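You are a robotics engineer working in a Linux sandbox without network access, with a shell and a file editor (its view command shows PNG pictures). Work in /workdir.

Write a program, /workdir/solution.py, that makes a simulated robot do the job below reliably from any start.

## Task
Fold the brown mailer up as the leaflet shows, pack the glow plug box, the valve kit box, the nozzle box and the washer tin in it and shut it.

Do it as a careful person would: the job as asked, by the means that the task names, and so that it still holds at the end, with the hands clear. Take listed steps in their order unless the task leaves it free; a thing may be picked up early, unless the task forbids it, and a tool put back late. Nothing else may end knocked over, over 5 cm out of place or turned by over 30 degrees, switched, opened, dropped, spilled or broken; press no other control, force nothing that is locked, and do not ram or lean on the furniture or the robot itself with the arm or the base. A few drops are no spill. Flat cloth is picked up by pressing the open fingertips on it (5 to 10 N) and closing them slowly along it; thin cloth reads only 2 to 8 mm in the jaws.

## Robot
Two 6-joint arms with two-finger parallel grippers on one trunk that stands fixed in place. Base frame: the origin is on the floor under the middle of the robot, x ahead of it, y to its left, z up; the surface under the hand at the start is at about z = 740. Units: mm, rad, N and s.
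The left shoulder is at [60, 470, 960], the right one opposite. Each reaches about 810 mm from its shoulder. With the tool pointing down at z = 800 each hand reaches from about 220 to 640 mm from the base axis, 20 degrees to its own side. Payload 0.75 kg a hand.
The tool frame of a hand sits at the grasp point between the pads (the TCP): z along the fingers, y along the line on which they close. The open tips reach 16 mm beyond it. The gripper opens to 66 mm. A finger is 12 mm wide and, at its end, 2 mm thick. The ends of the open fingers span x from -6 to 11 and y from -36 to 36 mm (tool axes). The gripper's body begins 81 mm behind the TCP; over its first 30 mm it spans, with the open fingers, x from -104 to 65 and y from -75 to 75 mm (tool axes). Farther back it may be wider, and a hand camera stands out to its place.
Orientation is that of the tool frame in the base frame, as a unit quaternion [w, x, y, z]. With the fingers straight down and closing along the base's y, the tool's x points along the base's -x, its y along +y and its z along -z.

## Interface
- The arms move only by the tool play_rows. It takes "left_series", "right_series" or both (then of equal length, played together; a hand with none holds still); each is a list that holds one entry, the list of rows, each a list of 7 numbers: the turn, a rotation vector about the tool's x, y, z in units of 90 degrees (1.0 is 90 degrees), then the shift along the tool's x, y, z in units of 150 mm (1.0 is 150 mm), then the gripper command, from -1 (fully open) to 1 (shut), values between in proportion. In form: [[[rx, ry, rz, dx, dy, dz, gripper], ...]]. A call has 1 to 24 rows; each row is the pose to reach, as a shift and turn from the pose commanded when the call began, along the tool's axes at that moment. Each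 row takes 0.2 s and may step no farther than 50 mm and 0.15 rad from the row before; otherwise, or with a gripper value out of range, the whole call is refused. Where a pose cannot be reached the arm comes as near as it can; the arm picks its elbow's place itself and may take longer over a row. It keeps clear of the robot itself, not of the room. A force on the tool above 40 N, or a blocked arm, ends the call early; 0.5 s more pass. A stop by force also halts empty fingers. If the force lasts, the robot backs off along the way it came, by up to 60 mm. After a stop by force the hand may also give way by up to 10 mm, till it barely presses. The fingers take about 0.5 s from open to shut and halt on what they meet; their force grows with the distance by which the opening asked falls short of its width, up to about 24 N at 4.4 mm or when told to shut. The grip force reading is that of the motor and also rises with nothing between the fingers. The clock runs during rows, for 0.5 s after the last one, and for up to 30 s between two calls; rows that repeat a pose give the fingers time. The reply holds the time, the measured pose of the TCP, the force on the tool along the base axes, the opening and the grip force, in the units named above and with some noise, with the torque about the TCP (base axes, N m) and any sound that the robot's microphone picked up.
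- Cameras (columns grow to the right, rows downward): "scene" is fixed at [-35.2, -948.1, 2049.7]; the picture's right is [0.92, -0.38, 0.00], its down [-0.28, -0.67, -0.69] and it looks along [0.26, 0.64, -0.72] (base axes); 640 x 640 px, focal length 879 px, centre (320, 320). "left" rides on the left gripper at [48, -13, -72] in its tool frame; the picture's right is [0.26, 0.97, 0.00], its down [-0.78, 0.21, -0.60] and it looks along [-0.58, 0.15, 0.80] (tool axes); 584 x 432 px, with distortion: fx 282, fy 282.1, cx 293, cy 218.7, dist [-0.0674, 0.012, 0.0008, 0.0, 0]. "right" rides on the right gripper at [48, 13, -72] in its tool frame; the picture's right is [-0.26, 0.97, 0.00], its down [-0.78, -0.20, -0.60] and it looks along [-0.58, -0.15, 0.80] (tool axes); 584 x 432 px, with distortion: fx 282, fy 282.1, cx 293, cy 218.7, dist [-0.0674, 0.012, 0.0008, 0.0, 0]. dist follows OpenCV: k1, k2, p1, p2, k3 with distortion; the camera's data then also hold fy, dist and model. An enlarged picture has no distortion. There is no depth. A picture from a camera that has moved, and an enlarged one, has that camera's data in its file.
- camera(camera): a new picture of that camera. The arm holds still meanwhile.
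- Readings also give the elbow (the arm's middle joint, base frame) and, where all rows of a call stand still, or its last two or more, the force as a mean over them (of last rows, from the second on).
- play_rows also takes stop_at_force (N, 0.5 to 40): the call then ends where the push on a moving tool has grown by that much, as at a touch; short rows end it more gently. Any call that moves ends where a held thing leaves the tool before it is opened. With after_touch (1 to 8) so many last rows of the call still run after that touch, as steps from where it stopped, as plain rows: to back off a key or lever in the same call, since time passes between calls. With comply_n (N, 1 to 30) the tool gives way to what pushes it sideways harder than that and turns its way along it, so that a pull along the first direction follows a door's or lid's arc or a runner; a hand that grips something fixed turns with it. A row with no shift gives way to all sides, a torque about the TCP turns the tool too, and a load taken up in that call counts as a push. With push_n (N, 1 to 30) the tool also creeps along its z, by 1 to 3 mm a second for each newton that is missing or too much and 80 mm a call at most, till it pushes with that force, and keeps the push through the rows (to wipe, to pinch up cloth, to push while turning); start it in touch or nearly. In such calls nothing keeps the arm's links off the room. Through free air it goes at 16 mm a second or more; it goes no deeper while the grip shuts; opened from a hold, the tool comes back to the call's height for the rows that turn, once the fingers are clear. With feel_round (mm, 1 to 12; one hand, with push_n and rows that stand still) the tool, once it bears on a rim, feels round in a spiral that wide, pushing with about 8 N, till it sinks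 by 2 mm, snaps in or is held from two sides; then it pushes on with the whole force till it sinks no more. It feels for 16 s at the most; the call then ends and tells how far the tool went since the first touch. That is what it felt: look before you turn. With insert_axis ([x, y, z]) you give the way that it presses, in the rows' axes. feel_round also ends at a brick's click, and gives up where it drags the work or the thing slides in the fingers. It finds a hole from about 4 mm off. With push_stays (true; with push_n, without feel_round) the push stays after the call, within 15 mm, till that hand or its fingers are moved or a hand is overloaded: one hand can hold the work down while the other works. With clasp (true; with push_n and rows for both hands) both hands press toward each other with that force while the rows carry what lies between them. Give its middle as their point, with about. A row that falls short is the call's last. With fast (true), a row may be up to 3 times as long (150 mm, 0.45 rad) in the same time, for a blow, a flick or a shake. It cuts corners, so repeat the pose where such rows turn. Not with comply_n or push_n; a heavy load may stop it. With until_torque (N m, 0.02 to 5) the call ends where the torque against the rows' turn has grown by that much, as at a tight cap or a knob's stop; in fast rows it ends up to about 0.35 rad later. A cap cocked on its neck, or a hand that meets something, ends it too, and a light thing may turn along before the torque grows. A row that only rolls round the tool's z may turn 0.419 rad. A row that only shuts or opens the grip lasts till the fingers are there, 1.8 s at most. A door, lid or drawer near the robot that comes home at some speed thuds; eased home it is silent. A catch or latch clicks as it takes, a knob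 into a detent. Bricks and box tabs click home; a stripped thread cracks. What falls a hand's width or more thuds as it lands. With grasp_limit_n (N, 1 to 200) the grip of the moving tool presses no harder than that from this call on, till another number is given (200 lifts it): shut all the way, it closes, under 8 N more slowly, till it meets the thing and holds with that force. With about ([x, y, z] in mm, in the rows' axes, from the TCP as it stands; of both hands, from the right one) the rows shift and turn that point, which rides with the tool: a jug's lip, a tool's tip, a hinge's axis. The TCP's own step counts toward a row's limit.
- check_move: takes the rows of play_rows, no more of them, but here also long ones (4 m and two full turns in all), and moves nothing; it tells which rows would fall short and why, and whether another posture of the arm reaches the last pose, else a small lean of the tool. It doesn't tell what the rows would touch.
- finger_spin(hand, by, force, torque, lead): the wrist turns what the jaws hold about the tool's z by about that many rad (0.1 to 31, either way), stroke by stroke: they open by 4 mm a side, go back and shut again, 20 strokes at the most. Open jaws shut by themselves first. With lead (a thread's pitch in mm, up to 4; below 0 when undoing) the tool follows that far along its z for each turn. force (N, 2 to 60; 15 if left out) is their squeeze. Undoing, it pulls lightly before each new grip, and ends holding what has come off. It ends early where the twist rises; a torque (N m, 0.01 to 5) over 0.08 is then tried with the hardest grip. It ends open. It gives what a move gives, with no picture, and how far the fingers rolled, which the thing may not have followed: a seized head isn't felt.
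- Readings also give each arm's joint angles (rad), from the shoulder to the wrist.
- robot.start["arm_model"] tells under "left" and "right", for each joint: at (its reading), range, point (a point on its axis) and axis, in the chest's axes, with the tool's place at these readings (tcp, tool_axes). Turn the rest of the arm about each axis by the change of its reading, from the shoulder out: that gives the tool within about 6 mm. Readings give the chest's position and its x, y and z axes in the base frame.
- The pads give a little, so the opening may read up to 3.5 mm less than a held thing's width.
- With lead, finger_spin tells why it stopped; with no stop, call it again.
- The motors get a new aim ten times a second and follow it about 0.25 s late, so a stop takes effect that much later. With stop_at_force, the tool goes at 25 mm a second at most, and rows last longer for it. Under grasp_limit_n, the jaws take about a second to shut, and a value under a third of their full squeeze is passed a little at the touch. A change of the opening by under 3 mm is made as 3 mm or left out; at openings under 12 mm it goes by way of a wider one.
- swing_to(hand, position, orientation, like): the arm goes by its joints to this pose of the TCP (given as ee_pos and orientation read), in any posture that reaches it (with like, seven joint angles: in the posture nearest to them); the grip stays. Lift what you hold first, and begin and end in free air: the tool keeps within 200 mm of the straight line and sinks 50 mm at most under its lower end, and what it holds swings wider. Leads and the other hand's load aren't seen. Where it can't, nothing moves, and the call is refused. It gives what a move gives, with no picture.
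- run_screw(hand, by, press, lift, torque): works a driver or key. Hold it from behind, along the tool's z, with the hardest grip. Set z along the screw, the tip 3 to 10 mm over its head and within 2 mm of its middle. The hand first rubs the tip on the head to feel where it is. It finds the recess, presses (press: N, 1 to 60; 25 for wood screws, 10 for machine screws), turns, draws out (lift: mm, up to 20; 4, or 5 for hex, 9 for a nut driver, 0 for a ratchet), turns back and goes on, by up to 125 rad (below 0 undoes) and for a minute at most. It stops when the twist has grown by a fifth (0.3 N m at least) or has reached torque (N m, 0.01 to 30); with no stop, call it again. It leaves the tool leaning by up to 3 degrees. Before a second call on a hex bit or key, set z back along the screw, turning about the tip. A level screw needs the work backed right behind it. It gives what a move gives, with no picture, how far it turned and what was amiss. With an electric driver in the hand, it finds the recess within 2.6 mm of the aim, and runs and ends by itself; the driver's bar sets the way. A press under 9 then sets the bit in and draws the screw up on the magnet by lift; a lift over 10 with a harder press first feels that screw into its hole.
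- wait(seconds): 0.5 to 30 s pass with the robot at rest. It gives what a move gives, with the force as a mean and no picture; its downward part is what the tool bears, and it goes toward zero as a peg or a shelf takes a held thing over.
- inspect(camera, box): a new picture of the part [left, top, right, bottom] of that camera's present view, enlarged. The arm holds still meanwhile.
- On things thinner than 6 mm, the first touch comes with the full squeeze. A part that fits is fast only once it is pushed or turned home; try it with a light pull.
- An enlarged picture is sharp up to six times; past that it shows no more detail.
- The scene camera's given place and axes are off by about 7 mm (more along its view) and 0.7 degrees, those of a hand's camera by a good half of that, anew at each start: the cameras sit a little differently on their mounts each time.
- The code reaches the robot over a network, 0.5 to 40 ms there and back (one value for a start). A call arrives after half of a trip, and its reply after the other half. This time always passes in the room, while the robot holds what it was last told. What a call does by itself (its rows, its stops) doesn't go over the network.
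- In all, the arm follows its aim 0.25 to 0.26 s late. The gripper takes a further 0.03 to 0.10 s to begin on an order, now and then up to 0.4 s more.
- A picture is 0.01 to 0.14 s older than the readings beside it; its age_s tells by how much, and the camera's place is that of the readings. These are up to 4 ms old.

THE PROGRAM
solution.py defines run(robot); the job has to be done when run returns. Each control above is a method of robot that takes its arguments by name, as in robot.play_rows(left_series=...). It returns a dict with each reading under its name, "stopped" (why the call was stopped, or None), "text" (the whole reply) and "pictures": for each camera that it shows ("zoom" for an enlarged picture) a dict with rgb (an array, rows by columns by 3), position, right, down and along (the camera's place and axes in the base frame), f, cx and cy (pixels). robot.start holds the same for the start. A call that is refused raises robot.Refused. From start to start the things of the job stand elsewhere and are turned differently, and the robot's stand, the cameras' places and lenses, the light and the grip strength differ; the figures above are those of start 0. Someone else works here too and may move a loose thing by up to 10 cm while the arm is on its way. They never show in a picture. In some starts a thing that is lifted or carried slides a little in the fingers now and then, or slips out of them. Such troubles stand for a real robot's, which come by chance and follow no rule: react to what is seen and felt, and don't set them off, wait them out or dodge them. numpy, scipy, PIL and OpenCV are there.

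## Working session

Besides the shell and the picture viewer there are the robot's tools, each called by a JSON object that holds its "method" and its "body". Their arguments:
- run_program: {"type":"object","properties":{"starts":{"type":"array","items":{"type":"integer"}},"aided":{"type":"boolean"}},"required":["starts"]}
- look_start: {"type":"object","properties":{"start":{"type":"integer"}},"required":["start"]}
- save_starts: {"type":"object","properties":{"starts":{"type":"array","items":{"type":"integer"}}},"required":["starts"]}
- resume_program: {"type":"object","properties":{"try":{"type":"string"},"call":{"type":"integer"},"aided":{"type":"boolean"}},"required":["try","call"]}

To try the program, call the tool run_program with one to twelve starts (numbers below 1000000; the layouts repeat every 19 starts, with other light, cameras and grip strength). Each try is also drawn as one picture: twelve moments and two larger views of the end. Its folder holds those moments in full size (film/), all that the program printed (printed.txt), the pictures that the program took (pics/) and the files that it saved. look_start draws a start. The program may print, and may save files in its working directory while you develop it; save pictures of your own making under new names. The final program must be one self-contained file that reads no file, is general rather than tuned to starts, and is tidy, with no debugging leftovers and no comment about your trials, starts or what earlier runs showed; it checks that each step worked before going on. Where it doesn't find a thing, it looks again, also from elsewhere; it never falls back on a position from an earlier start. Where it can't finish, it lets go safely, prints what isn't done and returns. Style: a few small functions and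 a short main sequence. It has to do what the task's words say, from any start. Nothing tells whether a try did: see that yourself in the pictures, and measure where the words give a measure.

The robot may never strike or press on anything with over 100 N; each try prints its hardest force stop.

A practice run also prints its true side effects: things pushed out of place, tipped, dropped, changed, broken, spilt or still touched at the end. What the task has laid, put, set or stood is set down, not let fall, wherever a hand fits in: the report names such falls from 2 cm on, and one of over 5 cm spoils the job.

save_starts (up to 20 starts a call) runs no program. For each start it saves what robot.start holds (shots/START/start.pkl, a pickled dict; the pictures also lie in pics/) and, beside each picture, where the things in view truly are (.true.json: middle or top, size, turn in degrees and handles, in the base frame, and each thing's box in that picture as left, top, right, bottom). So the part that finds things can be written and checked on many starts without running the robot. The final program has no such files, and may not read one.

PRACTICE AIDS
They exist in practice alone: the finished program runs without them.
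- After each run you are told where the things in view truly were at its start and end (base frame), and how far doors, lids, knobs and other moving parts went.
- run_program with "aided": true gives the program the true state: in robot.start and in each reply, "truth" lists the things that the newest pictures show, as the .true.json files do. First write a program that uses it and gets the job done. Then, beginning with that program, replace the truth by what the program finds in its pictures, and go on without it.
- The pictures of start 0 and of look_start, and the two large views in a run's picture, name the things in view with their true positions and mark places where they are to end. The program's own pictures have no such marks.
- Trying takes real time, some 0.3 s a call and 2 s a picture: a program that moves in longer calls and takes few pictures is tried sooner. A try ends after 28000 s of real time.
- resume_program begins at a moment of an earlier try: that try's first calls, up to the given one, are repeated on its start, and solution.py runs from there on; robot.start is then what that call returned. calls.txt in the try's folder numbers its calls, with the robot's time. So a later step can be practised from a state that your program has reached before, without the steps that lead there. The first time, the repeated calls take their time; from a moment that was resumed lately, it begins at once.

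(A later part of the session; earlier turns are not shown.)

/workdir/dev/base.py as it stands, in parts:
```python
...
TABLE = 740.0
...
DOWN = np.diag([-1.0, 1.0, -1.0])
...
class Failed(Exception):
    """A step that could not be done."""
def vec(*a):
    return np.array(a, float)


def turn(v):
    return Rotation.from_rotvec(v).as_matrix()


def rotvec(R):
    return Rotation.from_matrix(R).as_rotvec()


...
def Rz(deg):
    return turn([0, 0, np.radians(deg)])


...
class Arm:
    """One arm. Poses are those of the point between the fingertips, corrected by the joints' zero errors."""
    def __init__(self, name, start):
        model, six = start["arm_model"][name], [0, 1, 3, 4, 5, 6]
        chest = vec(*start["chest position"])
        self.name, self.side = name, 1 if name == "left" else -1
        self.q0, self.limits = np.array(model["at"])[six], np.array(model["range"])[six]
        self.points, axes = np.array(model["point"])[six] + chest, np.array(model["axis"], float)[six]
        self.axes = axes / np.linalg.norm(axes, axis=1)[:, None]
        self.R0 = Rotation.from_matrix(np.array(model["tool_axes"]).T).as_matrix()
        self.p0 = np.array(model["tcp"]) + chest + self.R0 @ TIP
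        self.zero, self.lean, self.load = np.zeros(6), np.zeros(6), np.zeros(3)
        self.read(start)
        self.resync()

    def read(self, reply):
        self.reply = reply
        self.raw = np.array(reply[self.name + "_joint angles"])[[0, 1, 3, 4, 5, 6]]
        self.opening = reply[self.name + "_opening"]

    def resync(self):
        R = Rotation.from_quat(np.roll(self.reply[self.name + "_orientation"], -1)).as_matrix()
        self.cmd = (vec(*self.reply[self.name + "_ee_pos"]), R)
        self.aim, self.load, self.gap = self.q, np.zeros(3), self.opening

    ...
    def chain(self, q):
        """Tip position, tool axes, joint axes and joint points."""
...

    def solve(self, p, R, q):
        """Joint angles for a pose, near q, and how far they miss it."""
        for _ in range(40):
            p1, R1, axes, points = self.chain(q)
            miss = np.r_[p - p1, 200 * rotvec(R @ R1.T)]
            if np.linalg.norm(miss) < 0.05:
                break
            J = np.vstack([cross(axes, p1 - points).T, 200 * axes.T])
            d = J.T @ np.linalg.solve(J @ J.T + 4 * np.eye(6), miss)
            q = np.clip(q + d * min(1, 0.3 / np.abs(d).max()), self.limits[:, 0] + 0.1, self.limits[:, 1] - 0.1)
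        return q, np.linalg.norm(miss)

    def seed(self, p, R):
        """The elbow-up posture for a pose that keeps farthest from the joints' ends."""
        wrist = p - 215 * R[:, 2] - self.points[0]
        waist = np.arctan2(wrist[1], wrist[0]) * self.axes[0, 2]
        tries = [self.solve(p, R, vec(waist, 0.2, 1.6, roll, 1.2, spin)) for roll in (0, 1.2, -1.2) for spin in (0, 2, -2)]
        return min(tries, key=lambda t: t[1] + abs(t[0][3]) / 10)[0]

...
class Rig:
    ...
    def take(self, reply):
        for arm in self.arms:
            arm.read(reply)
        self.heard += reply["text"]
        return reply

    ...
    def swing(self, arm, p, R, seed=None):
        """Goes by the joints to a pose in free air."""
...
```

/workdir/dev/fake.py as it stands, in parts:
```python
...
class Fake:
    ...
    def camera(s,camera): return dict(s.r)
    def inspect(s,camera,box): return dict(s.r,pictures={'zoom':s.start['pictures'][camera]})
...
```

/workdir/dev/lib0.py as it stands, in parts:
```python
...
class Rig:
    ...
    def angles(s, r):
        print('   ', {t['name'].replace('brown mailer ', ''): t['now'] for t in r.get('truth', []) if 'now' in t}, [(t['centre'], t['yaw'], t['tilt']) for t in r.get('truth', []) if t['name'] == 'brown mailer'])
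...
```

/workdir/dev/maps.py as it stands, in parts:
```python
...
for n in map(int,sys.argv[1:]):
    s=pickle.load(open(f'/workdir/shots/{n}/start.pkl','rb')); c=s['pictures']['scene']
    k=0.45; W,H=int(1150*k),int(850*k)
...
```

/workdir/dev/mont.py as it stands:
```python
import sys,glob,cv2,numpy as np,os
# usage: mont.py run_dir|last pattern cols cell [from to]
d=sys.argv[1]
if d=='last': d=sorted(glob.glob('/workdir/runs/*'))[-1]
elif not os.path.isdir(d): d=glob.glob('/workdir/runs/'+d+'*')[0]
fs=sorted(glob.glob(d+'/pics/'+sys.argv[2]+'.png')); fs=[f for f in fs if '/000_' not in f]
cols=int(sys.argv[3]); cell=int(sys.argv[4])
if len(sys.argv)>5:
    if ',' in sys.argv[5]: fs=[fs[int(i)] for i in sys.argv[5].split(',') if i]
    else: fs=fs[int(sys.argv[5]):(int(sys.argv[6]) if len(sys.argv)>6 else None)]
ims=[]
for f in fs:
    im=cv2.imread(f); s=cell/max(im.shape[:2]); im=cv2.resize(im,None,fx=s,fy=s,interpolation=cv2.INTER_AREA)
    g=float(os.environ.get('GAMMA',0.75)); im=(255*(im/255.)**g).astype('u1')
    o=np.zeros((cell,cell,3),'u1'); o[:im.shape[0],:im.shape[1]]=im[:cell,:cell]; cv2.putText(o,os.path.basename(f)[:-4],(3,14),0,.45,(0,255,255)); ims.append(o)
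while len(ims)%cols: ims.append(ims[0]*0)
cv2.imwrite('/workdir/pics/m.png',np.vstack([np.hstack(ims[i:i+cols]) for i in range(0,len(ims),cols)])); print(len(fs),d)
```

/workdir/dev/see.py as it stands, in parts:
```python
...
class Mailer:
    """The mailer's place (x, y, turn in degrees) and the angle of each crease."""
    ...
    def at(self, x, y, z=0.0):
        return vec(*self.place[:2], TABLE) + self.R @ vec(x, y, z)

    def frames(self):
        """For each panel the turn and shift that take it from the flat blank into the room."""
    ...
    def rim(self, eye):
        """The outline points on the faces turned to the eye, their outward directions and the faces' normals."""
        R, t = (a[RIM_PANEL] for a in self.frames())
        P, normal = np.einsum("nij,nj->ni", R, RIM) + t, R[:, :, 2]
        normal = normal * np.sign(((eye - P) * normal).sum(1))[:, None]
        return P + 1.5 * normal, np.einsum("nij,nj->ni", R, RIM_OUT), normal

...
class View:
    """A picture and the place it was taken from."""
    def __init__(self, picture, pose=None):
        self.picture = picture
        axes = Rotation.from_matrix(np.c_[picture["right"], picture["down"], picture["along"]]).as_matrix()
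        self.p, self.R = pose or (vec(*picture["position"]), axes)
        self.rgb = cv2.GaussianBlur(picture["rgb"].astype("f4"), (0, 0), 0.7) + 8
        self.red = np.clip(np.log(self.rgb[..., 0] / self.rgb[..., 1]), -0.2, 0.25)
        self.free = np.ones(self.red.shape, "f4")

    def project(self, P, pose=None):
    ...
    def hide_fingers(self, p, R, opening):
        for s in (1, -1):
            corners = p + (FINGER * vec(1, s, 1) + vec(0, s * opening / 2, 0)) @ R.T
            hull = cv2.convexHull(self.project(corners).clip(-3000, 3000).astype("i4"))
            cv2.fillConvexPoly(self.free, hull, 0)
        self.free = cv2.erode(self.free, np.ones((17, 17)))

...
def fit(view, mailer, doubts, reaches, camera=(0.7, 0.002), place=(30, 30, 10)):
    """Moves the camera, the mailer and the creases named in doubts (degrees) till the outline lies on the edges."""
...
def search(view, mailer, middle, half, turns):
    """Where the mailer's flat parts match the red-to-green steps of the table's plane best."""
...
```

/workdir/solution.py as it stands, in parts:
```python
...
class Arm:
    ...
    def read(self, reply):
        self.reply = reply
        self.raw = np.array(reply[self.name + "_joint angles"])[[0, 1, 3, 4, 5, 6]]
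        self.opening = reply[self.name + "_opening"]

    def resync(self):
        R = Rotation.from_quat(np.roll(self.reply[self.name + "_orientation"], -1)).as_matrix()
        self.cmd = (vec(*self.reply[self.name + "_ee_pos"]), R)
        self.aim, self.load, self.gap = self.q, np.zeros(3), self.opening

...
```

View /workdir/pics/m.png

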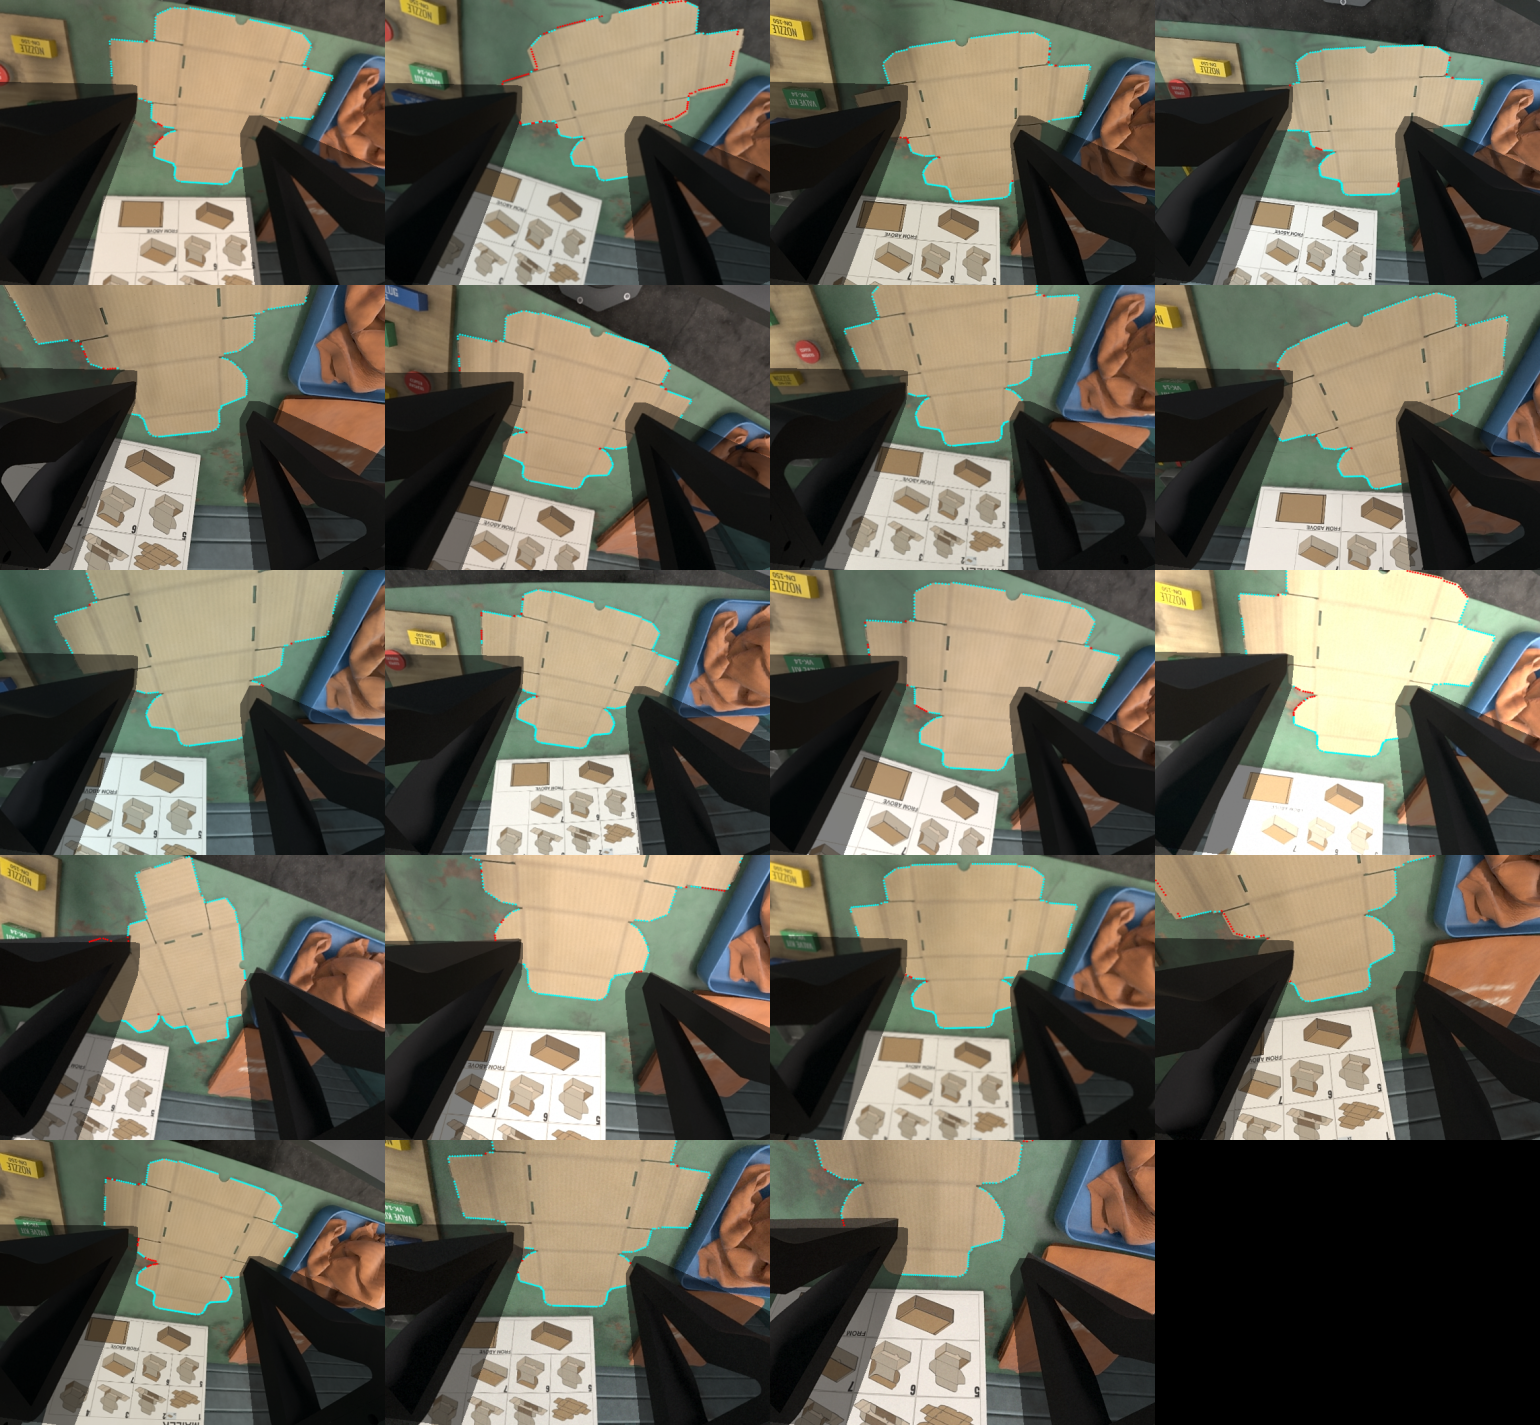

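```bash
cd /workdir/dev; python3 - <<'E'
s=open('see.py').read()
s=s.replace('''        self.free = np.ones''','''        glare = np.clip((self.rgb[..., 0] - 245) / 12, 0, 1) * np.clip((255 - self.rgb[..., 2]) / 25, 0, 1)
        self.red = np.where(glare > 0, np.maximum(self.red, 0.2 * glare), self.red).astype("f4")
        self.free = np.ones''')
open('see.py','w').write(s)
s=open('base.py').read()
s=s.replace('''        self.read(start)
        self.resync()
''','''        self.read(start)
        self.resync()
        view, (p, R) = View(start["pictures"][name]), self.pose
        self.mount, self.slip = (R.T @ (view.p - p), R.T @ view.R), np.zeros(6)
''')
s=s.replace('''    def solve(self''','''    def eye(self, q, slip=None):
        """Place and axes of the hand's camera."""
        (p, R), slip = self.chain(q)[:2], self.slip if slip is None else slip
        return p + R @ (self.mount[0] + slip[:3]), R @ turn(slip[3:]) @ self.mount[1]

    def solve(self''')
open('base.py','w').write(s)
E
cat > job.py <<'E'


def hand(lean=0.0, toward=0.0, spin=0.0):
    """Tool axes: the body leans toward a bearing and, unleaned, the camera's side faces the bearing spin."""
    return turn(Rz(toward) @ vec(0, np.radians(lean), 0)) @ Rz(spin + 180) @ DOWN


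class Job(Rig):
    """The robot with what it knows of the mailer."""

    def __init__(self, robot):
        super().__init__(robot)
        self.mailer, self.arm = None, self.left

    def picture(self, arm):
        view = View(self.take(self.robot.camera(camera=arm.name))["pictures"][arm.name], arm.eye(arm.q))
        view.hide_fingers(*arm.pose, arm.opening)
        return view

    def station(self, arm, target, R, distance):
        """The tip's place from which the camera has the target a little above the middle of its picture."""
        return target - R @ (arm.mount[0] + distance * arm.mount[1] @ vec(0, -0.17, 0.985))

    def reaches(self, arm, p, R):
        return arm.solve(p, R, arm.seed(p, R))[1] < 1


def find_mailer(job):
    for arm in job.arms:
        job.swing(arm, vec(300, arm.side * 440, 1020), hand(0, 0, 180))
    for _ in range(3):
        view, mailer = View(job.take(job.robot.camera(camera="scene"))["pictures"]["scene"]), Mailer((0, 0, 0))
        mailer.place = vec(*search(view, mailer, (420, 100), 400, np.arange(-180, 180, 4.0))[1])
        if fit(view, mailer, {}, (8, 5, 3, 2), camera=(7, 0.012)) > 0.45:
            job.mailer = mailer
            return
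    raise Failed("the flat mailer was not found")


def solve_errors(arm, sights, place):
    """Fits the joints' zero errors, the camera's slip on its mount and the mailer's place to the sights."""
    spread = np.r_[[0.05] * 6, [3] * 3, [0.006] * 3, 50, 50, 10]

    def misses(x):
        mailer, out = Mailer(place + x[12:] * spread[12:]), [x]
        for raw, p, R in sights:
            p1, R1 = arm.eye(raw + x[:6] * spread[:6], x[6:12] * spread[6:12])
            out += [(p1 + R1 @ p - mailer.at(50, 0)) / 0.8, rotvec(R1 @ R @ mailer.R.T) / 0.004]
        return np.concatenate(out)

    x = least_squares(misses, np.zeros(15), loss="soft_l1", f_scale=2).x
    arm.zero, arm.slip, shift = np.split(x * spread, [6, 12])
    return place + shift, np.abs(misses(x)[15:]).max()


def calibrate(job, arm):
    """Learns the arm's errors from pictures of the flat blank taken in several postures."""
    sights = []
    for lean, toward, spin in ((20, 180, 0), (0, 0, 180), (35, 90, 270), (0, 0, 90), (40, 0, 180), (0, 0, 270),
                               (35, 270, 90), (25, 0, 90), (20, 90, 180)):
        R = job.mailer.R @ hand(lean, toward, spin)
        p = job.station(arm, job.mailer.at(50, 0), R, 290)
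        if p[2] < TABLE + 110 or not job.reaches(arm, p, R):
            continue
        job.swing(arm, p, R)
        view, seen = job.picture(arm), Mailer(job.mailer.place)
        seen.place = vec(*search(view, seen, seen.place, 140, seen.place[2] + np.arange(-12, 13, 1.5))[1])
        for reaches in ((24, 16, 10, 6, 4, 3, 2), (40, 30, 24, 16, 10, 6, 4, 3, 2)):
            if fit(view, seen, {}, reaches, camera=(15, 0.06), place=(0.01, 0.01, 0.01)) > 0.8:
                sights.append((arm.raw, view.R.T @ (seen.at(50, 0) - view.p), view.R.T @ seen.R))
                job.mailer.place, worst = solve_errors(arm, sights, job.mailer.place)
                log('cal', lean, toward, spin, view.matched[1].sum(), len(view.matched[1]), job.mailer.place, round(worst, 1), arm.zero*1000, arm.slip[:3], arm.slip[3:]*1000)
                break
    arm.aim = arm.q
E
cat > dbg.py <<'E'


import json
np.set_printoptions(precision=1, suppress=True, linewidth=200)
def log(*a):
    with open('log.txt', 'a') as f: print(*a, file=f)
ABBR = lambda n: ''.join(w[0] for w in n.replace('brown mailer ', '').split()).upper()
class Spy:
    def __init__(s, robot, n): s.robot, s.n, s.start, s.Refused, s.T, s.scene = robot, n, robot.start, robot.Refused, {}, None
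    def __getattr__(s, name):
        def call(**k):
            try: r = getattr(s.robot, name)(**k)
            except s.Refused as e:
                log('  REFUSED', name, e); raise
            s.n += 1; s.last = r
            if 'scene' in r.get('pictures', {}): s.scene = r['pictures']['scene']
            extra = [l for l in r['text'].split('\n') if l and not l.startswith(('left_', 'right_', 'chest', 'clock', 'left joints', 'right joints', 'stops so'))]
            if (extra or r['stopped']) and name not in ('camera', 'inspect'): log('  TXT', s.n, r.get('clock'), extra, r['stopped'])
            if name in ('camera', 'inspect') and r.get('truth'):
                T = {t['name']: t for t in r['truth']}; s.T.update(T); b = T.get('brown mailer')
                log('   #%d' % s.n, ' '.join('%s=%.0f' % (ABBR(n), t['now']) for n, t in sorted(T.items()) if 'now' in t and abs(t['now']) > .5), b and (b['centre'], b['yaw']+90, b['tilt']))
            return r
        return call
def cam(job, c=None): job.take(job.robot.camera(camera=c or job.arm.name))
def zoom(job, P, size):
    s = job.robot
    if s.scene is None: s.camera(camera='scene')
    c = s.scene; d = np.asarray(P, float)-c['position']; z = d@c['along']
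    u, v = c['cx']+c['f']*(d@c['right'])/z, c['cy']+c['f']*(d@c['down'])/z; w = size/2*c['f']/z
    u = np.clip(u, w, 640-w); v = np.clip(v, w, 640-w)
    s.inspect(camera='scene', box=[int(u-w), int(v-w), int(u+w), int(v+w)])
def show(job, tag='', arm=None):
    arm = arm or job.arm; m = job.mailer; p, R = arm.pose; pa, Ra = arm.chain(arm.aim)[:2]; r = arm.reply; h = R[:, 1]*arm.opening/2
    log(tag, r['clock'], 'tips', m.R.T@(p+h-m.at(0, 0)), m.R.T@(p-h-m.at(0, 0)), 'err', m.R.T@(p-pa), 'F', m.R.T@np.array(r.get(arm.name+'_mean force', r[arm.name+'_wrist_force'])), 'op', arm.opening, r[arm.name+'_finger_force'])
def overlay(view, m, tag):
    im = np.ascontiguousarray(view.picture['rgb'][..., ::-1]); im = (255*(im/255.)**.8).astype('u1')
    idx, ok = view.matched
    for (u, v), o in zip(view.project(m.rim(view.p)[0][idx]), ok): cv2.circle(im, (int(u*16), int(v*16)), 14, (255, 255, 0) if o else (0, 0, 255), -1, cv2.LINE_AA, 4)
    cv2.imwrite('ov_%s.jpg' % tag, im)
def plain(o):
    if isinstance(o, np.ndarray): return {'@': o.tolist()}
    if isinstance(o, tuple): return {'()': [plain(x) for x in o]}
    if isinstance(o, list): return [plain(x) for x in o]
    if isinstance(o, dict): return {k: plain(v) for k, v in o.items()}
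    return o.item() if isinstance(o, np.generic) else o
def unplain(o):
    if isinstance(o, list): return [unplain(x) for x in o]
    if not isinstance(o, dict): return o
    return np.array(o['@']) if '@' in o else tuple(unplain(x) for x in o['()']) if '()' in o else {k: unplain(v) for k, v in o.items()}
ARMKEYS = 'q0 limits points axes R0 p0 zero lean load cmd aim gap mount slip'.split()
def mark(job, name):
    st = dict(n=job.robot.n, arms=[{k: getattr(a, k) for k in ARMKEYS} for a in job.arms], place=job.mailer.place, angles=job.mailer.angles, arm=job.arm.name,
              more={k: v for k, v in vars(job).items() if k not in ('robot', 'left', 'right', 'arms', 'arm', 'mailer', 'heard')})
    json.dump(plain(st), open('mark_%s.json' % name, 'w')); log('== mark', name, job.robot.n, job.robot.last.get('clock'))
def begin(robot):
    st = unplain(globals().get('STATE'))
    spy = Spy(robot, st['n'] if st else 0); spy.last = robot.start
    if not st: return Job(spy)
    job = Job.__new__(Job); job.robot, job.heard, job.arms = spy, '', []
    for name, d in zip(('left', 'right'), st['arms']):
        a = Arm.__new__(Arm); a.name, a.side = name, 1 if name == 'left' else -1; vars(a).update(d); a.read(robot.start); job.arms.append(a)
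    job.left, job.right = job.arms; job.arm = getattr(job, st['arm']); job.mailer = Mailer(st['place'], st['angles']); vars(job).update(st['more'])
    return job
E
cat > mk.sh <<'E'
#!/bin/bash
# mk.sh main.py [run mark]
cd /workdir/dev; cat base.py see.py job.py $(ls fold.py pack.py 2>/dev/null) dbg.py $1 > /workdir/solution.py
if [ -n "$2" ]; then d=$(ls -d /workdir/runs/$2* | head -1); python3 -c "
import json; s=json.load(open('$d/mark_$3.json')); open('/workdir/solution.py','a').write('\nSTATE = %r\n'%s); print('$(basename $d)', s['n'])"; fi
python3 -m py_compile /workdir/solution.py; rm -rf /workdir/__pycache__
E
cat > m1.py <<'E'
def run(robot):
    job = begin(robot)
    find_mailer(job); log(job.mailer.place)
    calibrate(job, job.left); mark(job, 'cal')
E
./mk.sh m1.py
```

```text
(no output)
```

{"method": "run_program", "body": {"starts": [0,17,11], "aided": true}}

```text
start 0: the program crashed; ended at 3 s after 3 calls; force stops 0; side effects: none; picture: runs/017_start0/film.png
truly, at the start (base frame, mm): brown mailer middle [368.0, 226.0, 741.0], turned -86.0 degrees; glow plug box middle [544.0, -130.0, 762.0], turned -83.0 degrees; brown mailer inside top [372.0, 227.0, 743.0], turned -86.0 degrees; valve kit box middle [478.0, -105.0, 761.0], turned -83.0 degrees; nozzle box middle [362.0, -106.0, 762.0], turned -89.0 degrees; washer tin middle [418.0, -182.0, 761.0], turned -86.0 degrees; spares board middle [452.0, -137.0, 746.0], turned -86.0 degrees; blue cloth middle [396.0, -345.0, 758.0], its own corners [[513.0, -305.0, 751.0], [476.0, -386.0, 741.0], [299.0, -335.0, 741.0], [396.0, -254.0, 748.0]], 26% lying open; brown mailer right front ear middle [294.0, 108.0, 741.0], turned to -0.0 degrees (shut 90.0, open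 0.0); brown mailer right outer wall middle [376.0, 104.0, 741.0], turned to -0.0 degrees (shut 90.0, open 0.0); brown mailer right wall top middle [378.0, 72.0, 741.0], turned to 0.0 degrees (shut 90.0, open 0.0); brown mailer front wall middle [285.0, 221.0, 741.0], turned to 0.0 degrees (shut 90.0, open 0.0); brown mailer right inner wall middle [380.0, 40.0, 741.0], turned to 0.0 degrees (shut 90.0, open 0.0); brown mailer right back ear middle [456.0, 118.0, 741.0], turned to 0.0 degrees (shut 90.0, open 0.0); brown mailer back wall middle [451.0, 232.0, 741.0], turned to -0.0 degrees (shut 90.0, open 0.0); brown mailer left front ear middle [279.0, 335.0, 741.0], turned to -0.0 degrees (shut 90.0, open 0.0)
truly, at the end (base frame, mm): brown mailer middle [368.0, 226.0, 741.0], turned -86.0 degrees; glow plug box middle [544.0, -130.0, 762.0], turned -83.0 degrees; brown mailer inside top [372.0, 227.0, 743.0], turned -86.0 degrees; valve kit box middle [478.0, -105.0, 761.0], turned -83.0 degrees; nozzle box middle [362.0, -106.0, 762.0], turned -89.0 degrees; washer tin middle [418.0, -182.0, 761.0], turned -86.0 degrees; brown mailer left inner wall middle [355.0, 413.0, 741.0], turned to 0.0 degrees (shut 90.0, open 0.0); brown mailer left wall top middle [357.0, 381.0, 741.0], turned to 0.0 degrees (shut 90.0, open 0.0); orange t-shirt middle [367.0, 603.0, 783.0], its own corners (two of the hem, then the upper outer ends) [[249.0, 595.0, 749.0], [405.0, 622.0, 745.0], [277.0, 481.0, 756.0], [284.0, 678.0, 749.0]], the middle of its top edge [500.0, 541.0, 746.0], 14% lying open; blue cloth middle [396.0, -345.0, 758.0], its own corners [[513.0, -305.0, 751.0], [476.0, -386.0, 741.0], [299.0, -335.0, 741.0], [396.0, -254.0, 748.0]], 26% lying open; brown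 mailer left front ear middle [279.0, 335.0, 741.0], turned to -0.0 degrees (shut 90.0, open 0.0); brown mailer left outer wall middle [360.0, 349.0, 741.0], turned to -0.0 degrees (shut 90.0, open 0.0); laundry tray middle [375.0, 596.0, 762.0], turned -86.0 degrees; brown mailer left back ear middle [442.0, 345.0, 741.0], turned to 0.0 degrees (shut 90.0, open 0.0); brown mailer front wall middle [285.0, 221.0, 741.0], turned to 0.0 degrees (shut 90.0, open 0.0); brown mailer left lid wing middle [526.0, 340.0, 741.0], turned to 0.0 degrees (shut 90.0, open 0.0)
truly, parts that move: brown mailer right front ear turns from 90 (shut) to 0 (open) degrees: -0 at the start, -0 to -0 on the way, -0 at the end; brown mailer right outer wall turns from 90 (shut) to 0 (open) degrees: -0 at the start, -0 to -0 on the way, -0 at the end; brown mailer right wall top turns from 90 (shut) to 0 (open) degrees: 0 at the start, 0 to 0 on the way, 0 at the end; brown mailer front wall turns from 90 (shut) to 0 (open) degrees: 0 at the start, 0 to 0 on the way, 0 at the end; brown mailer right inner wall turns from 90 (shut) to 0 (open) degrees: 0 at the start, 0 to 0 on the way, 0 at the end; brown mailer right back ear turns from 90 (shut) to 0 (open) degrees: 0 at the start, 0 to 0 on the way, 0 at the end; brown mailer back wall turns from 90 (shut) to 0 (open) degrees: -0 at the start, -0 to -0 on the way, -0 at the end; brown mailer left front ear turns from 90 (shut) to 0 (open) degrees: -0 at the start, -0 to -0 on the way, -0 at the end
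Traceback (most recent call last):
  File "solution.py", line 536, in run
    find_mailer(job); log(job.mailer.place)
    ~~~~~~~~~~~^^^^^
  File "solution.py", line 428, in find_mailer
    view, mailer = View(job.take(job.robot.camera(camera="scene"))["pictures"]["scene"]), Mailer((0, 0, 0))
                        ~~~~~~~~^^^^^^^^^^^^^^^^^^^^^^^^^^^^^^^^^^
  File "solution.py", line 138, in take
    arm.read(reply)
    ~~~~~~~~^^^^^^^
  File "solution.py", line 67, in read
    self.raw = np.array(reply[self.name + "_joint angles"])[[0, 1, 3, 4, 5, 6]]
                        ~~~~~^^^^^^^^^^^^^^^^^^^^^^^^^^^^^
KeyError: 'left_joint angles'

start 17: the program crashed; ended at 3 s after 3 calls; force stops 0; side effects: none; picture: runs/017_start17/film.png
truly, at the start (base frame, mm): brown mailer middle [371.0, 315.0, 741.0], turned -77.0 degrees; glow plug box middle [539.0, -18.0, 762.0], turned -86.0 degrees; brown mailer inside top [375.0, 316.0, 743.0], turned -77.0 degrees; valve kit box middle [475.0, 11.0, 761.0], turned -86.0 degrees; nozzle box middle [359.0, 18.0, 762.0], turned -92.0 degrees; washer tin middle [410.0, -62.0, 761.0], turned -89.0 degrees; brown mailer front wall middle [290.0, 297.0, 741.0], turned to 0.0 degrees (shut 90.0, open 0.0); brown mailer back wall middle [452.0, 333.0, 741.0], turned to -0.0 degrees (shut 90.0, open 0.0); brown mailer right outer wall middle [398.0, 195.0, 741.0], turned to -0.0 degrees (shut 90.0, open 0.0); brown mailer right front ear middle [316.0, 186.0, 741.0], turned to -0.0 degrees (shut 90.0, open 0.0); brown mailer left outer wall middle [345.0, 434.0, 741.0], turned to -0.0 degrees (shut 90.0, open 0.0); brown mailer right back ear middle [475.0, 222.0, 741.0], turned to 0.0 degrees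 (shut 90.0, open 0.0); brown mailer right wall top middle [405.0, 164.0, 741.0], turned to 0.0 degrees (shut 90.0, open 0.0); brown mailer left front ear middle [267.0, 408.0, 741.0], turned to -0.0 degrees (shut 90.0, open 0.0); brown mailer left back ear middle [426.0, 443.0, 741.0], turned to 0.0 degrees (shut 90.0, open 0.0); brown mailer left wall top middle [337.0, 466.0, 741.0], turned to 0.0 degrees (shut 90.0, open 0.0)
truly, at the end (base frame, mm): brown mailer middle [371.0, 315.0, 741.0], turned -77.0 degrees; glow plug box middle [539.0, -18.0, 762.0], turned -86.0 degrees; brown mailer inside top [375.0, 316.0, 743.0], turned -77.0 degrees; valve kit box middle [475.0, 11.0, 761.0], turned -86.0 degrees; nozzle box middle [359.0, 18.0, 762.0], turned -92.0 degrees; washer tin middle [410.0, -62.0, 761.0], turned -89.0 degrees; brown mailer left outer wall middle [345.0, 434.0, 741.0], turned to -0.0 degrees (shut 90.0, open 0.0); brown mailer left wall top middle [337.0, 466.0, 741.0], turned to 0.0 degrees (shut 90.0, open 0.0); brown mailer left front ear middle [267.0, 408.0, 741.0], turned to -0.0 degrees (shut 90.0, open 0.0); brown mailer left inner wall middle [331.0, 497.0, 741.0], turned to 0.0 degrees (shut 90.0, open 0.0); brown mailer left back ear middle [426.0, 443.0, 741.0], turned to 0.0 degrees (shut 90.0, open 0.0); brown mailer front wall middle [290.0, 297.0, 741.0], turned to 0.0 degrees (shut 90.0, open 0.0); brown mailer back wall middle [452.0, 333.0, 741.0], turned to -0.0 degrees (shut 90.0, open 0.0); blue cloth middle [416.0, -251.0, 758.0], its own corners [[531.0, -204.0, 751.0], [498.0, -287.0, 741.0], [318.0, -247.0, 741.0], [411.0, -160.0, 748.0]], 26% lying open; orange t-shirt middle [330.0, 694.0, 783.0], its own corners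 (two of the hem, then the upper outer ends) [[212.0, 678.0, 749.0], [366.0, 715.0, 745.0], [247.0, 566.0, 756.0], [242.0, 764.0, 749.0]], the middle of its top edge [466.0, 640.0, 746.0], 14% lying open; brown mailer left lid wing middle [510.0, 451.0, 741.0], turned to 0.0 degrees (shut 90.0, open 0.0)
truly, parts that move: brown mailer front wall turns from 90 (shut) to 0 (open) degrees: 0 at the start, 0 to 0 on the way, 0 at the end; brown mailer back wall turns from 90 (shut) to 0 (open) degrees: -0 at the start, -0 to -0 on the way, -0 at the end; brown mailer right outer wall turns from 90 (shut) to 0 (open) degrees: -0 at the start, -0 to -0 on the way, -0 at the end; brown mailer right front ear turns from 90 (shut) to 0 (open) degrees: -0 at the start, -0 to -0 on the way, -0 at the end; brown mailer left outer wall turns from 90 (shut) to 0 (open) degrees: -0 at the start, -0 to -0 on the way, -0 at the end; brown mailer right back ear turns from 90 (shut) to 0 (open) degrees: 0 at the start, 0 to 0 on the way, 0 at the end; brown mailer right wall top turns from 90 (shut) to 0 (open) degrees: 0 at the start, 0 to 0 on the way, 0 at the end; brown mailer left front ear turns from 90 (shut) to 0 (open) degrees: -0 at the start, -0 to -0 on the way, -0 at the end
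Traceback (most recent call last):
  File "solution.py", line 536, in run
    find_mailer(job); log(job.mailer.place)
    ~~~~~~~~~~~^^^^^
  File "solution.py", line 428, in find_mailer
    view, mailer = View(job.take(job.robot.camera(camera="scene"))["pictures"]["scene"]), Mailer((0, 0, 0))
                        ~~~~~~~~^^^^^^^^^^^^^^^^^^^^^^^^^^^^^^^^^^
  File "solution.py", line 138, in take
    arm.read(reply)
    ~~~~~~~~^^^^^^^
  File "solution.py", line 67, in read
    self.raw = np.array(reply[self.name + "_joint angles"])[[0, 1, 3, 4, 5, 6]]
                        ~~~~~^^^^^^^^^^^^^^^^^^^^^^^^^^^^^
KeyError: 'left_joint angles'

start 11: the program crashed; ended at 3 s after 3 calls; force stops 0; side effects: none; picture: runs/017_start11/film.png
truly, at the start (base frame, mm): brown mailer middle [353.0, 149.0, 741.0], turned -78.0 degrees; glow plug box middle [563.0, -163.0, 762.0], turned -78.0 degrees; brown mailer inside top [357.0, 150.0, 743.0], turned -78.0 degrees; valve kit box middle [495.0, -143.0, 761.0], turned -78.0 degrees; nozzle box middle [379.0, -152.0, 762.0], turned -84.0 degrees; washer tin middle [441.0, -224.0, 761.0], turned -81.0 degrees; spares board middle [472.0, -177.0, 746.0], turned -81.0 degrees; brown mailer front wall middle [272.0, 132.0, 741.0], turned to 0.0 degrees (shut 90.0, open 0.0); brown mailer right outer wall middle [378.0, 29.0, 741.0], turned to -0.0 degrees (shut 90.0, open 0.0); brown mailer right front ear middle [297.0, 21.0, 741.0], turned to -0.0 degrees (shut 90.0, open 0.0); brown mailer back wall middle [434.0, 166.0, 741.0], turned to -0.0 degrees (shut 90.0, open 0.0); brown mailer right wall top middle [385.0, -3.0, 741.0], turned to 0.0 degrees (shut 90.0, open 0.0); brown mailer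 right inner wall middle [392.0, -34.0, 741.0], turned to 0.0 degrees (shut 90.0, open 0.0); blue cloth middle [428.0, -404.0, 758.0], its own corners [[543.0, -357.0, 751.0], [510.0, -441.0, 741.0], [330.0, -401.0, 741.0], [422.0, -313.0, 748.0]], 26% lying open; brown mailer right back ear middle [456.0, 55.0, 741.0], turned to 0.0 degrees (shut 90.0, open 0.0); brown mailer left front ear middle [250.0, 243.0, 741.0], turned to -0.0 degrees (shut 90.0, open 0.0)
truly, at the end (base frame, mm): brown mailer middle [353.0, 149.0, 741.0], turned -78.0 degrees; glow plug box middle [563.0, -163.0, 762.0], turned -78.0 degrees; brown mailer inside top [357.0, 150.0, 743.0], turned -78.0 degrees; valve kit box middle [495.0, -143.0, 761.0], turned -78.0 degrees; nozzle box middle [379.0, -152.0, 762.0], turned -84.0 degrees; washer tin middle [441.0, -224.0, 761.0], turned -81.0 degrees; orange t-shirt middle [338.0, 540.0, 783.0], its own corners (two of the hem, then the upper outer ends) [[220.0, 524.0, 749.0], [374.0, 561.0, 745.0], [255.0, 412.0, 756.0], [250.0, 609.0, 749.0]], the middle of its top edge [474.0, 486.0, 746.0], 14% lying open; laundry tray middle [346.0, 533.0, 762.0], turned -82.0 degrees; blue cloth middle [428.0, -404.0, 758.0], its own corners [[543.0, -357.0, 751.0], [510.0, -441.0, 741.0], [330.0, -401.0, 741.0], [422.0, -313.0, 748.0]], 26% lying open; brown mailer left inner wall middle [314.0, 331.0, 741.0], turned to 0.0 degrees (shut 90.0, open 0.0); brown mailer left wall top middle [321.0, 300.0, 741.0], turned to 0.0 degrees (shut 90.0, open 0.0); brown mailer left outer wall middle [328.0, 269.0, 741.0], turned to -0.0 degrees (shut 90.0, open 0.0); brown mailer left back ear middle [409.0, 277.0, 741.0], turned to 0.0 degrees (shut 90.0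, open 0.0); brown mailer left front ear middle [250.0, 243.0, 741.0], turned to -0.0 degrees (shut 90.0, open 0.0); brown mailer left lid wing middle [493.0, 284.0, 741.0], turned to 0.0 degrees (shut 90.0, open 0.0); brown mailer back wall middle [434.0, 166.0, 741.0], turned to -0.0 degrees (shut 90.0, open 0.0)
truly, parts that move: brown mailer front wall turns from 90 (shut) to 0 (open) degrees: 0 at the start, 0 to 0 on the way, 0 at the end; brown mailer right outer wall turns from 90 (shut) to 0 (open) degrees: -0 at the start, -0 to -0 on the way, -0 at the end; brown mailer right front ear turns from 90 (shut) to 0 (open) degrees: -0 at the start, -0 to -0 on the way, -0 at the end; brown mailer back wall turns from 90 (shut) to 0 (open) degrees: -0 at the start, -0 to -0 on the way, -0 at the end; brown mailer right wall top turns from 90 (shut) to 0 (open) degrees: 0 at the start, 0 to 0 on the way, 0 at the end; brown mailer right inner wall turns from 90 (shut) to 0 (open) degrees: 0 at the start, 0 to 0 on the way, 0 at the end; brown mailer right back ear turns from 90 (shut) to 0 (open) degrees: 0 at the start, 0 to 0 on the way, 0 at the end; brown mailer left front ear turns from 90 (shut) to 0 (open) degrees: -0 at the start, -0 to -0 on the way, -0 at the end
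Traceback (most recent call last):
  File "solution.py", line 536, in run
    find_mailer(job); log(job.mailer.place)
    ~~~~~~~~~~~^^^^^
  File "solution.py", line 428, in find_mailer
    view, mailer = View(job.take(job.robot.camera(camera="scene"))["pictures"]["scene"]), Mailer((0, 0, 0))
                        ~~~~~~~~^^^^^^^^^^^^^^^^^^^^^^^^^^^^^^^^^^
  File "solution.py", line 138, in take
    arm.read(reply)
    ~~~~~~~~^^^^^^^
  File "solution.py", line 67, in read
    self.raw = np.array(reply[self.name + "_joint angles"])[[0, 1, 3, 4, 5, 6]]
                        ~~~~~^^^^^^^^^^^^^^^^^^^^^^^^^^^^^
KeyError: 'left_joint angles'
```

```bash
cd /workdir; for d in runs/017*; do echo $d; grep -v '#' $d/log.txt | cut -c1-200; tail -1 $d/calls.txt; done; python3 dev/mont.py last '*left' 4 380
```

```text
runs/017_start0
3 3.2 s camera
runs/017_start11
3 3.2 s camera
runs/017_start17
3 3.2 s cameraTraceback (most recent call last):
  File "/workdir/dev/mont.py", line 17, in <module>
    cv2.imwrite('/workdir/pics/m.png',np.vstack([np.hstack(ims[i:i+cols]) for i in range(0,len(ims),cols)])); print(len(fs),d)
                                      ~~~~~~~~~^^^^^^^^^^^^^^^^^^^^^^^^^^^^^^^^^^^^^^^^^^^^^^^^^^^^^^^^^^^^
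    return _nx.concatenate(arrs, 0, dtype=dtype, casting=casting)
           ~~~~~~~~~~~~~~~^^^^^^^^^^^^^^^^^^^^^^^^^^^^^^^^^^^^^^^
ValueError: need at least one array to concatenate
```

```bash
cd /workdir/dev; python3 - <<'E'
s=open('job.py').read()
s=s.replace('self.take(self.robot.camera(camera=arm.name))','self.robot.camera(camera=arm.name)').replace('job.take(job.robot.camera(camera="scene"))','job.robot.camera(camera="scene")')
s=s.replace('''        view.hide_fingers(*arm''','''        d = np.linalg.norm(vec(*view.picture['position']) - arm.eye(arm.raw, np.zeros(6))[0])
        if d > 0.6: log('camera moved', d)
        view.hide_fingers(*arm''')
open('job.py','w').write(s)
s=open('dbg.py').read()
s=s.replace("job.take(job.robot.camera(camera=c or job.arm.name))","job.robot.camera(camera=c or job.arm.name)")
s=s.replace("    if not st: return Job(spy)\n","    if not st:\n        robot.job = Job(spy); return robot.job\n").replace("job = Job.__new__(Job);","job = robot.job = Job.__new__(Job);").replace("robot.job = ","JOBS[0] = ").replace("return robot.job","return JOBS[0]").replace("class Spy:","JOBS = [None]\nclass Spy:")
open('dbg.py','w').write(s)
E
cat > fake.py <<'E'
# dry run of solution.py against a kinematic stand-in that draws what the program believes
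import sys,pickle,json,numpy as np,os,cv2,traceback
os.makedirs('/tmp/fk',exist_ok=True); os.chdir('/tmp/fk'); open('log.txt','w').close()
ns={}; exec(compile(open('/workdir/solution.py').read(),'/workdir/solution.py','exec'),ns)
from scipy.spatial.transform import Rotation as Rot
class Fake:
    class Refused(Exception): pass
    def __init__(s,n):
        s.start=pickle.load(open(f'/workdir/shots/{n}/start.pkl','rb')); s.things=json.load(open(f'/workdir/shots/{n}/pics/000_scene.true.json'))['things']
        t=[t for t in s.things if t['name']=='brown mailer'][0]; s.place=(*t['centre'][:2],t['yaw']+90)
        s.r={k:v for k,v in s.start.items() if k!='pictures'}; s.A={h:ns['Arm'](h,s.start) for h in ('left','right')}; s.t=0; s.calls=0; s.pics=0; s.trail=[]
        st=ns['unplain'](ns.get('STATE'))
        if st:
            for h,d in zip(('left','right'),st['arms']): s.A[h].raw=d['aim']-d['zero']; s.set(h,*d['cmd']); s.r[h+'_opening']=d['gap']
            s.start.update(s.r)
    def set(s,h,p,R,q=None):
        a=s.A[h]; a.cmd=(p,R); q,m=a.solve(p+R@ns['TIP'],R,a.raw if q is None else q); a.raw=q
        job=ns['JOBS'][0]
        if job is not None:
            b=getattr(job,h)
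            if not hasattr(b,'fix'): pass
        s.r[h+'_joint angles']=np.insert(q,2,0).tolist(); s.r[h+'_ee_pos']=p.tolist(); s.r[h+'_orientation']=np.roll(Rot.from_matrix(R).as_quat(),1).tolist()
    def rep(s):
        job=ns['JOBS'][0]; s.calls+=1; s.r['clock']=round(s.t,1); s.r['text']='clock'; s.r['stopped']=None
        for a in job.arms: s.r[a.name+'_joint angles']=np.insert(a.aim-a.zero,2,0).tolist(); s.r[a.name+'_opening']=max(s.r[a.name+'_opening'],2.5)
        return dict(s.r)
    def play_rows(s,left_series=None,right_series=None,**k):
        for h,S in (('left',left_series),('right',right_series)):
            if S is None: continue
            p0,R0=s.A[h].cmd; pp,RR=p0,R0; n=len(S[0])
            for row in S[0]:
                p=p0+R0@np.array(row[3:6])*150; R=R0@Rot.from_rotvec(np.array(row[:3])*np.pi/2).as_matrix()
                assert np.linalg.norm(p-pp)<50 and Rot.from_matrix(RR.T@R).magnitude()<.15,('step',p-pp,Rot.from_matrix(RR.T@R).magnitude())
                pp,RR=p,R; s.r[h+'_opening']=33*(1-row[6])
            s.set(h,p,R)
        s.t+=.5+.2*n; return s.rep()
    def swing_to(s,hand,position,orientation,like=None):
        s.set(hand,np.array(position),Rot.from_quat(np.roll(orientation,-1)).as_matrix(),np.delete(like,2)); s.t+=2; return s.rep()
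    def wait(s,seconds): s.t+=seconds; return s.rep()
    def camera(s,camera):
        job=ns['JOBS'][0]; pic=dict(s.start['pictures'][camera]); s.pics+=1
        if camera!='scene':
            a=getattr(job,camera); p,R=a.eye(a.raw,np.zeros(6)); pic.update(position=p.tolist(),right=R[:,0],down=R[:,1],along=R[:,2])
            m=job.mailer if any(job.mailer.angles.values()) or ns.get('STATE') or np.linalg.norm(job.mailer.place[:2]-s.place[:2])>30 else ns['Mailer'](s.place)
            v=ns['View'](pic,a.eye(a.q) if ns.get('STATE') or m is job.mailer else None); im=np.zeros_like(pic['rgb']); im[:]=(85,125,95); polys=[]
            for R,t,(_,_,_,o) in zip(*m.frames(),ns['PANELS'].values()):
                o=np.concatenate([np.linspace(a,b,8,endpoint=False) for a,b in zip(o,np.roll(o,-1,0))])
                z=1.5+1.5*np.sign(((v.p-t)@R)[2]-1.5); P=np.c_[o,np.full(len(o),z)]@R.T+t; polys.append((P[:,2].max()>746,-np.linalg.norm(P.mean(0)-v.p),v.project(P),.6+.4*abs(R[:,2]@[.3,.4,.87])))
            for _,_,uv,k in sorted(polys,key=lambda p:p[:2]): cv2.fillPoly(im,[(uv.clip(-2000,2000)*16).astype('i4')],(205*k,165*k,120*k),cv2.LINE_AA,4)
            pic['rgb']=im
        return dict(clock=s.t,text='',stopped=None,pictures={camera:pic})
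    def inspect(s,camera,box): return dict(clock=s.t,text='',stopped=None,pictures={'zoom':s.start['pictures'][camera]})
for n in sys.argv[1:]:
    ns['JOBS'][0]=None; f=Fake(int(n))
    try: ns['run'](f); print('ok',n,f.calls,'calls',f.pics,'pics',round(f.t),'s')
    except Exception as e: print(n,'FAILED',''.join(traceback.format_exception(e)[-(4 if len(sys.argv)<3 else 1):]).strip())
E
./mk.sh m1.py; time python3 fake.py 0; cut -c1-200 /tmp/fk/log.txt
```

```text
ok 0 10 calls 9 pics 20 s
[360.8 232.9   3.4]
cal 20 180 0 153 159 [368.2 226.8   3.8] 0.0 [ 0.5  1.7  2.5 -2.6 -4.3 -0.3] [-0.1 -0.   0.1] [-0.   0.1  0. ]
cal 0 0 180 166 176 [367.5 226.5   3.9] 0.2 [-0.1  0.6  1.5  0.2 -1.1 -1.9] [-0.7  0.4  0.2] [ 0.5  1.7 -0. ]
cal 35 90 270 216 217 [368.5 226.    3.7] 0.3 [-0.2  2.7 -2.2  0.1 -0.1 -5.3] [-0.9  0.7  0.5] [ 0.1  2.1 -0. ]
cal 0 0 90 183 184 [368.2 226.4   3.6] 0.5 [ 0.   1.5 -0.6 -0.4 -0.6 -5.5] [-1.1  0.5  0.4] [-0.2  2.8  0. ]
cal 0 0 270 180 182 [368.1 226.4   3.7] 0.5 [ 0.   0.6  0.3 -0.5 -0.8 -4.7] [-1.2  0.6  0.4] [0.1 3.  0. ]
cal 35 270 90 189 191 [368.5 226.1   3.9] 0.6 [ 0.2  1.1 -0.9 -0.9 -0.7 -1.2] [-1.2  0.3  0.6] [0.2 2.9 0. ]
cal 25 0 90 181 182 [368.5 226.2   3.9] 0.7 [ 0.   0.5 -0.2 -0.9 -1.  -1.2] [-1.3  0.2  0.6] [-0.   3.1  0. ]
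cal 20 90 180 190 200 [368.6 226.3   3.8] 0.7 [ 0.   1.1 -1.  -1.  -0.5 -1.3] [-1.3  0.1  0.5] [-0.5  3.2  0.1]
== mark cal 19 20
real	0m5.793s
user	0m5.779s
sys	0m0.113s
```

{"method": "run_program", "body": {"starts": [0], "aided": true}}

```text
start 0: the program ran to its end; ended at 27 s after 19 calls; force stops 0; side effects: none; picture: runs/018_start0/film.png
truly, at the start (base frame, mm): brown mailer middle [368.0, 226.0, 741.0], turned -86.0 degrees; glow plug box middle [544.0, -130.0, 762.0], turned -83.0 degrees; brown mailer inside top [372.0, 227.0, 743.0], turned -86.0 degrees; valve kit box middle [478.0, -105.0, 761.0], turned -83.0 degrees; nozzle box middle [362.0, -106.0, 762.0], turned -89.0 degrees; washer tin middle [418.0, -182.0, 761.0], turned -86.0 degrees; spares board middle [452.0, -137.0, 746.0], turned -86.0 degrees; blue cloth middle [396.0, -345.0, 758.0], its own corners [[513.0, -305.0, 751.0], [476.0, -386.0, 741.0], [299.0, -335.0, 741.0], [396.0, -254.0, 748.0]], 26% lying open; brown mailer right front ear middle [294.0, 108.0, 741.0], turned to -0.0 degrees (shut 90.0, open 0.0); brown mailer right outer wall middle [376.0, 104.0, 741.0], turned to -0.0 degrees (shut 90.0, open 0.0); brown mailer right wall top middle [378.0, 72.0, 741.0], turned to 0.0 degrees (shut 90.0, open 0.0); brown mailer front wall middle [285.0, 221.0, 741.0], turned to 0.0 degrees (shut 90.0, open 0.0); brown mailer right inner wall middle [380.0, 40.0, 741.0], turned to 0.0 degrees (shut 90.0, open 0.0); brown mailer right back ear middle [456.0, 118.0, 741.0], turned to 0.0 degrees (shut 90.0, open 0.0); brown mailer back wall middle [451.0, 232.0, 741.0], turned to -0.0 degrees (shut 90.0, open 0.0); brown mailer left front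 ear middle [279.0, 335.0, 741.0], turned to -0.0 degrees (shut 90.0, open 0.0)
truly, at the end (base frame, mm): brown mailer middle [368.0, 226.0, 741.0], turned -86.0 degrees; glow plug box middle [544.0, -130.0, 762.0], turned -83.0 degrees; brown mailer inside top [372.0, 227.0, 743.0], turned -86.0 degrees; valve kit box middle [478.0, -105.0, 761.0], turned -83.0 degrees; nozzle box middle [362.0, -106.0, 762.0], turned -89.0 degrees; washer tin middle [418.0, -182.0, 761.0], turned -86.0 degrees; brown mailer front wall middle [285.0, 221.0, 741.0], turned to 0.0 degrees (shut 90.0, open 0.0); brown mailer left outer wall middle [360.0, 349.0, 741.0], turned to -0.0 degrees (shut 90.0, open 0.0); brown mailer left front ear middle [279.0, 335.0, 741.0], turned to -0.0 degrees (shut 90.0, open 0.0); brown mailer left wall top middle [357.0, 381.0, 741.0], turned to 0.0 degrees (shut 90.0, open 0.0); brown mailer back wall middle [451.0, 232.0, 741.0], turned to -0.0 degrees (shut 90.0, open 0.0); brown mailer left back ear middle [442.0, 345.0, 741.0], turned to 0.0 degrees (shut 90.0, open 0.0); brown mailer left inner wall middle [355.0, 413.0, 741.0], turned to 0.0 degrees (shut 90.0, open 0.0); brown mailer right front ear middle [294.0, 108.0, 741.0], turned to -0.0 degrees (shut 90.0, open 0.0); brown mailer right outer wall middle [376.0, 104.0, 741.0], turned to -0.0 degrees (shut 90.0, open 0.0); brown mailer right back ear middle [456.0, 118.0, 741.0], turned to 0.0 degrees (shut 90.0, open 0.0)
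truly, parts that move: brown mailer right front ear turns from 90 (shut) to 0 (open) degrees: -0 at the start, -0 to -0 on the way, -0 at the end; brown mailer right outer wall turns from 90 (shut) to 0 (open) degrees: -0 at the start, -0 to -0 on the way, -0 at the end; brown mailer right wall top turns from 90 (shut) to 0 (open) degrees: 0 at the start, 0 to 0 on the way, 0 at the end; brown mailer front wall turns from 90 (shut) to 0 (open) degrees: 0 at the start, 0 to 0 on the way, 0 at the end; brown mailer right inner wall turns from 90 (shut) to 0 (open) degrees: 0 at the start, 0 to 0 on the way, 0 at the end; brown mailer right back ear turns from 90 (shut) to 0 (open) degrees: 0 at the start, 0 to 0 on the way, 0 at the end; brown mailer back wall turns from 90 (shut) to 0 (open) degrees: -0 at the start, -0 to -0 on the way, -0 at the end; brown mailer left front ear turns from 90 (shut) to 0 (open) degrees: -0 at the start, -0 to -0 on the way, -0 at the end
```

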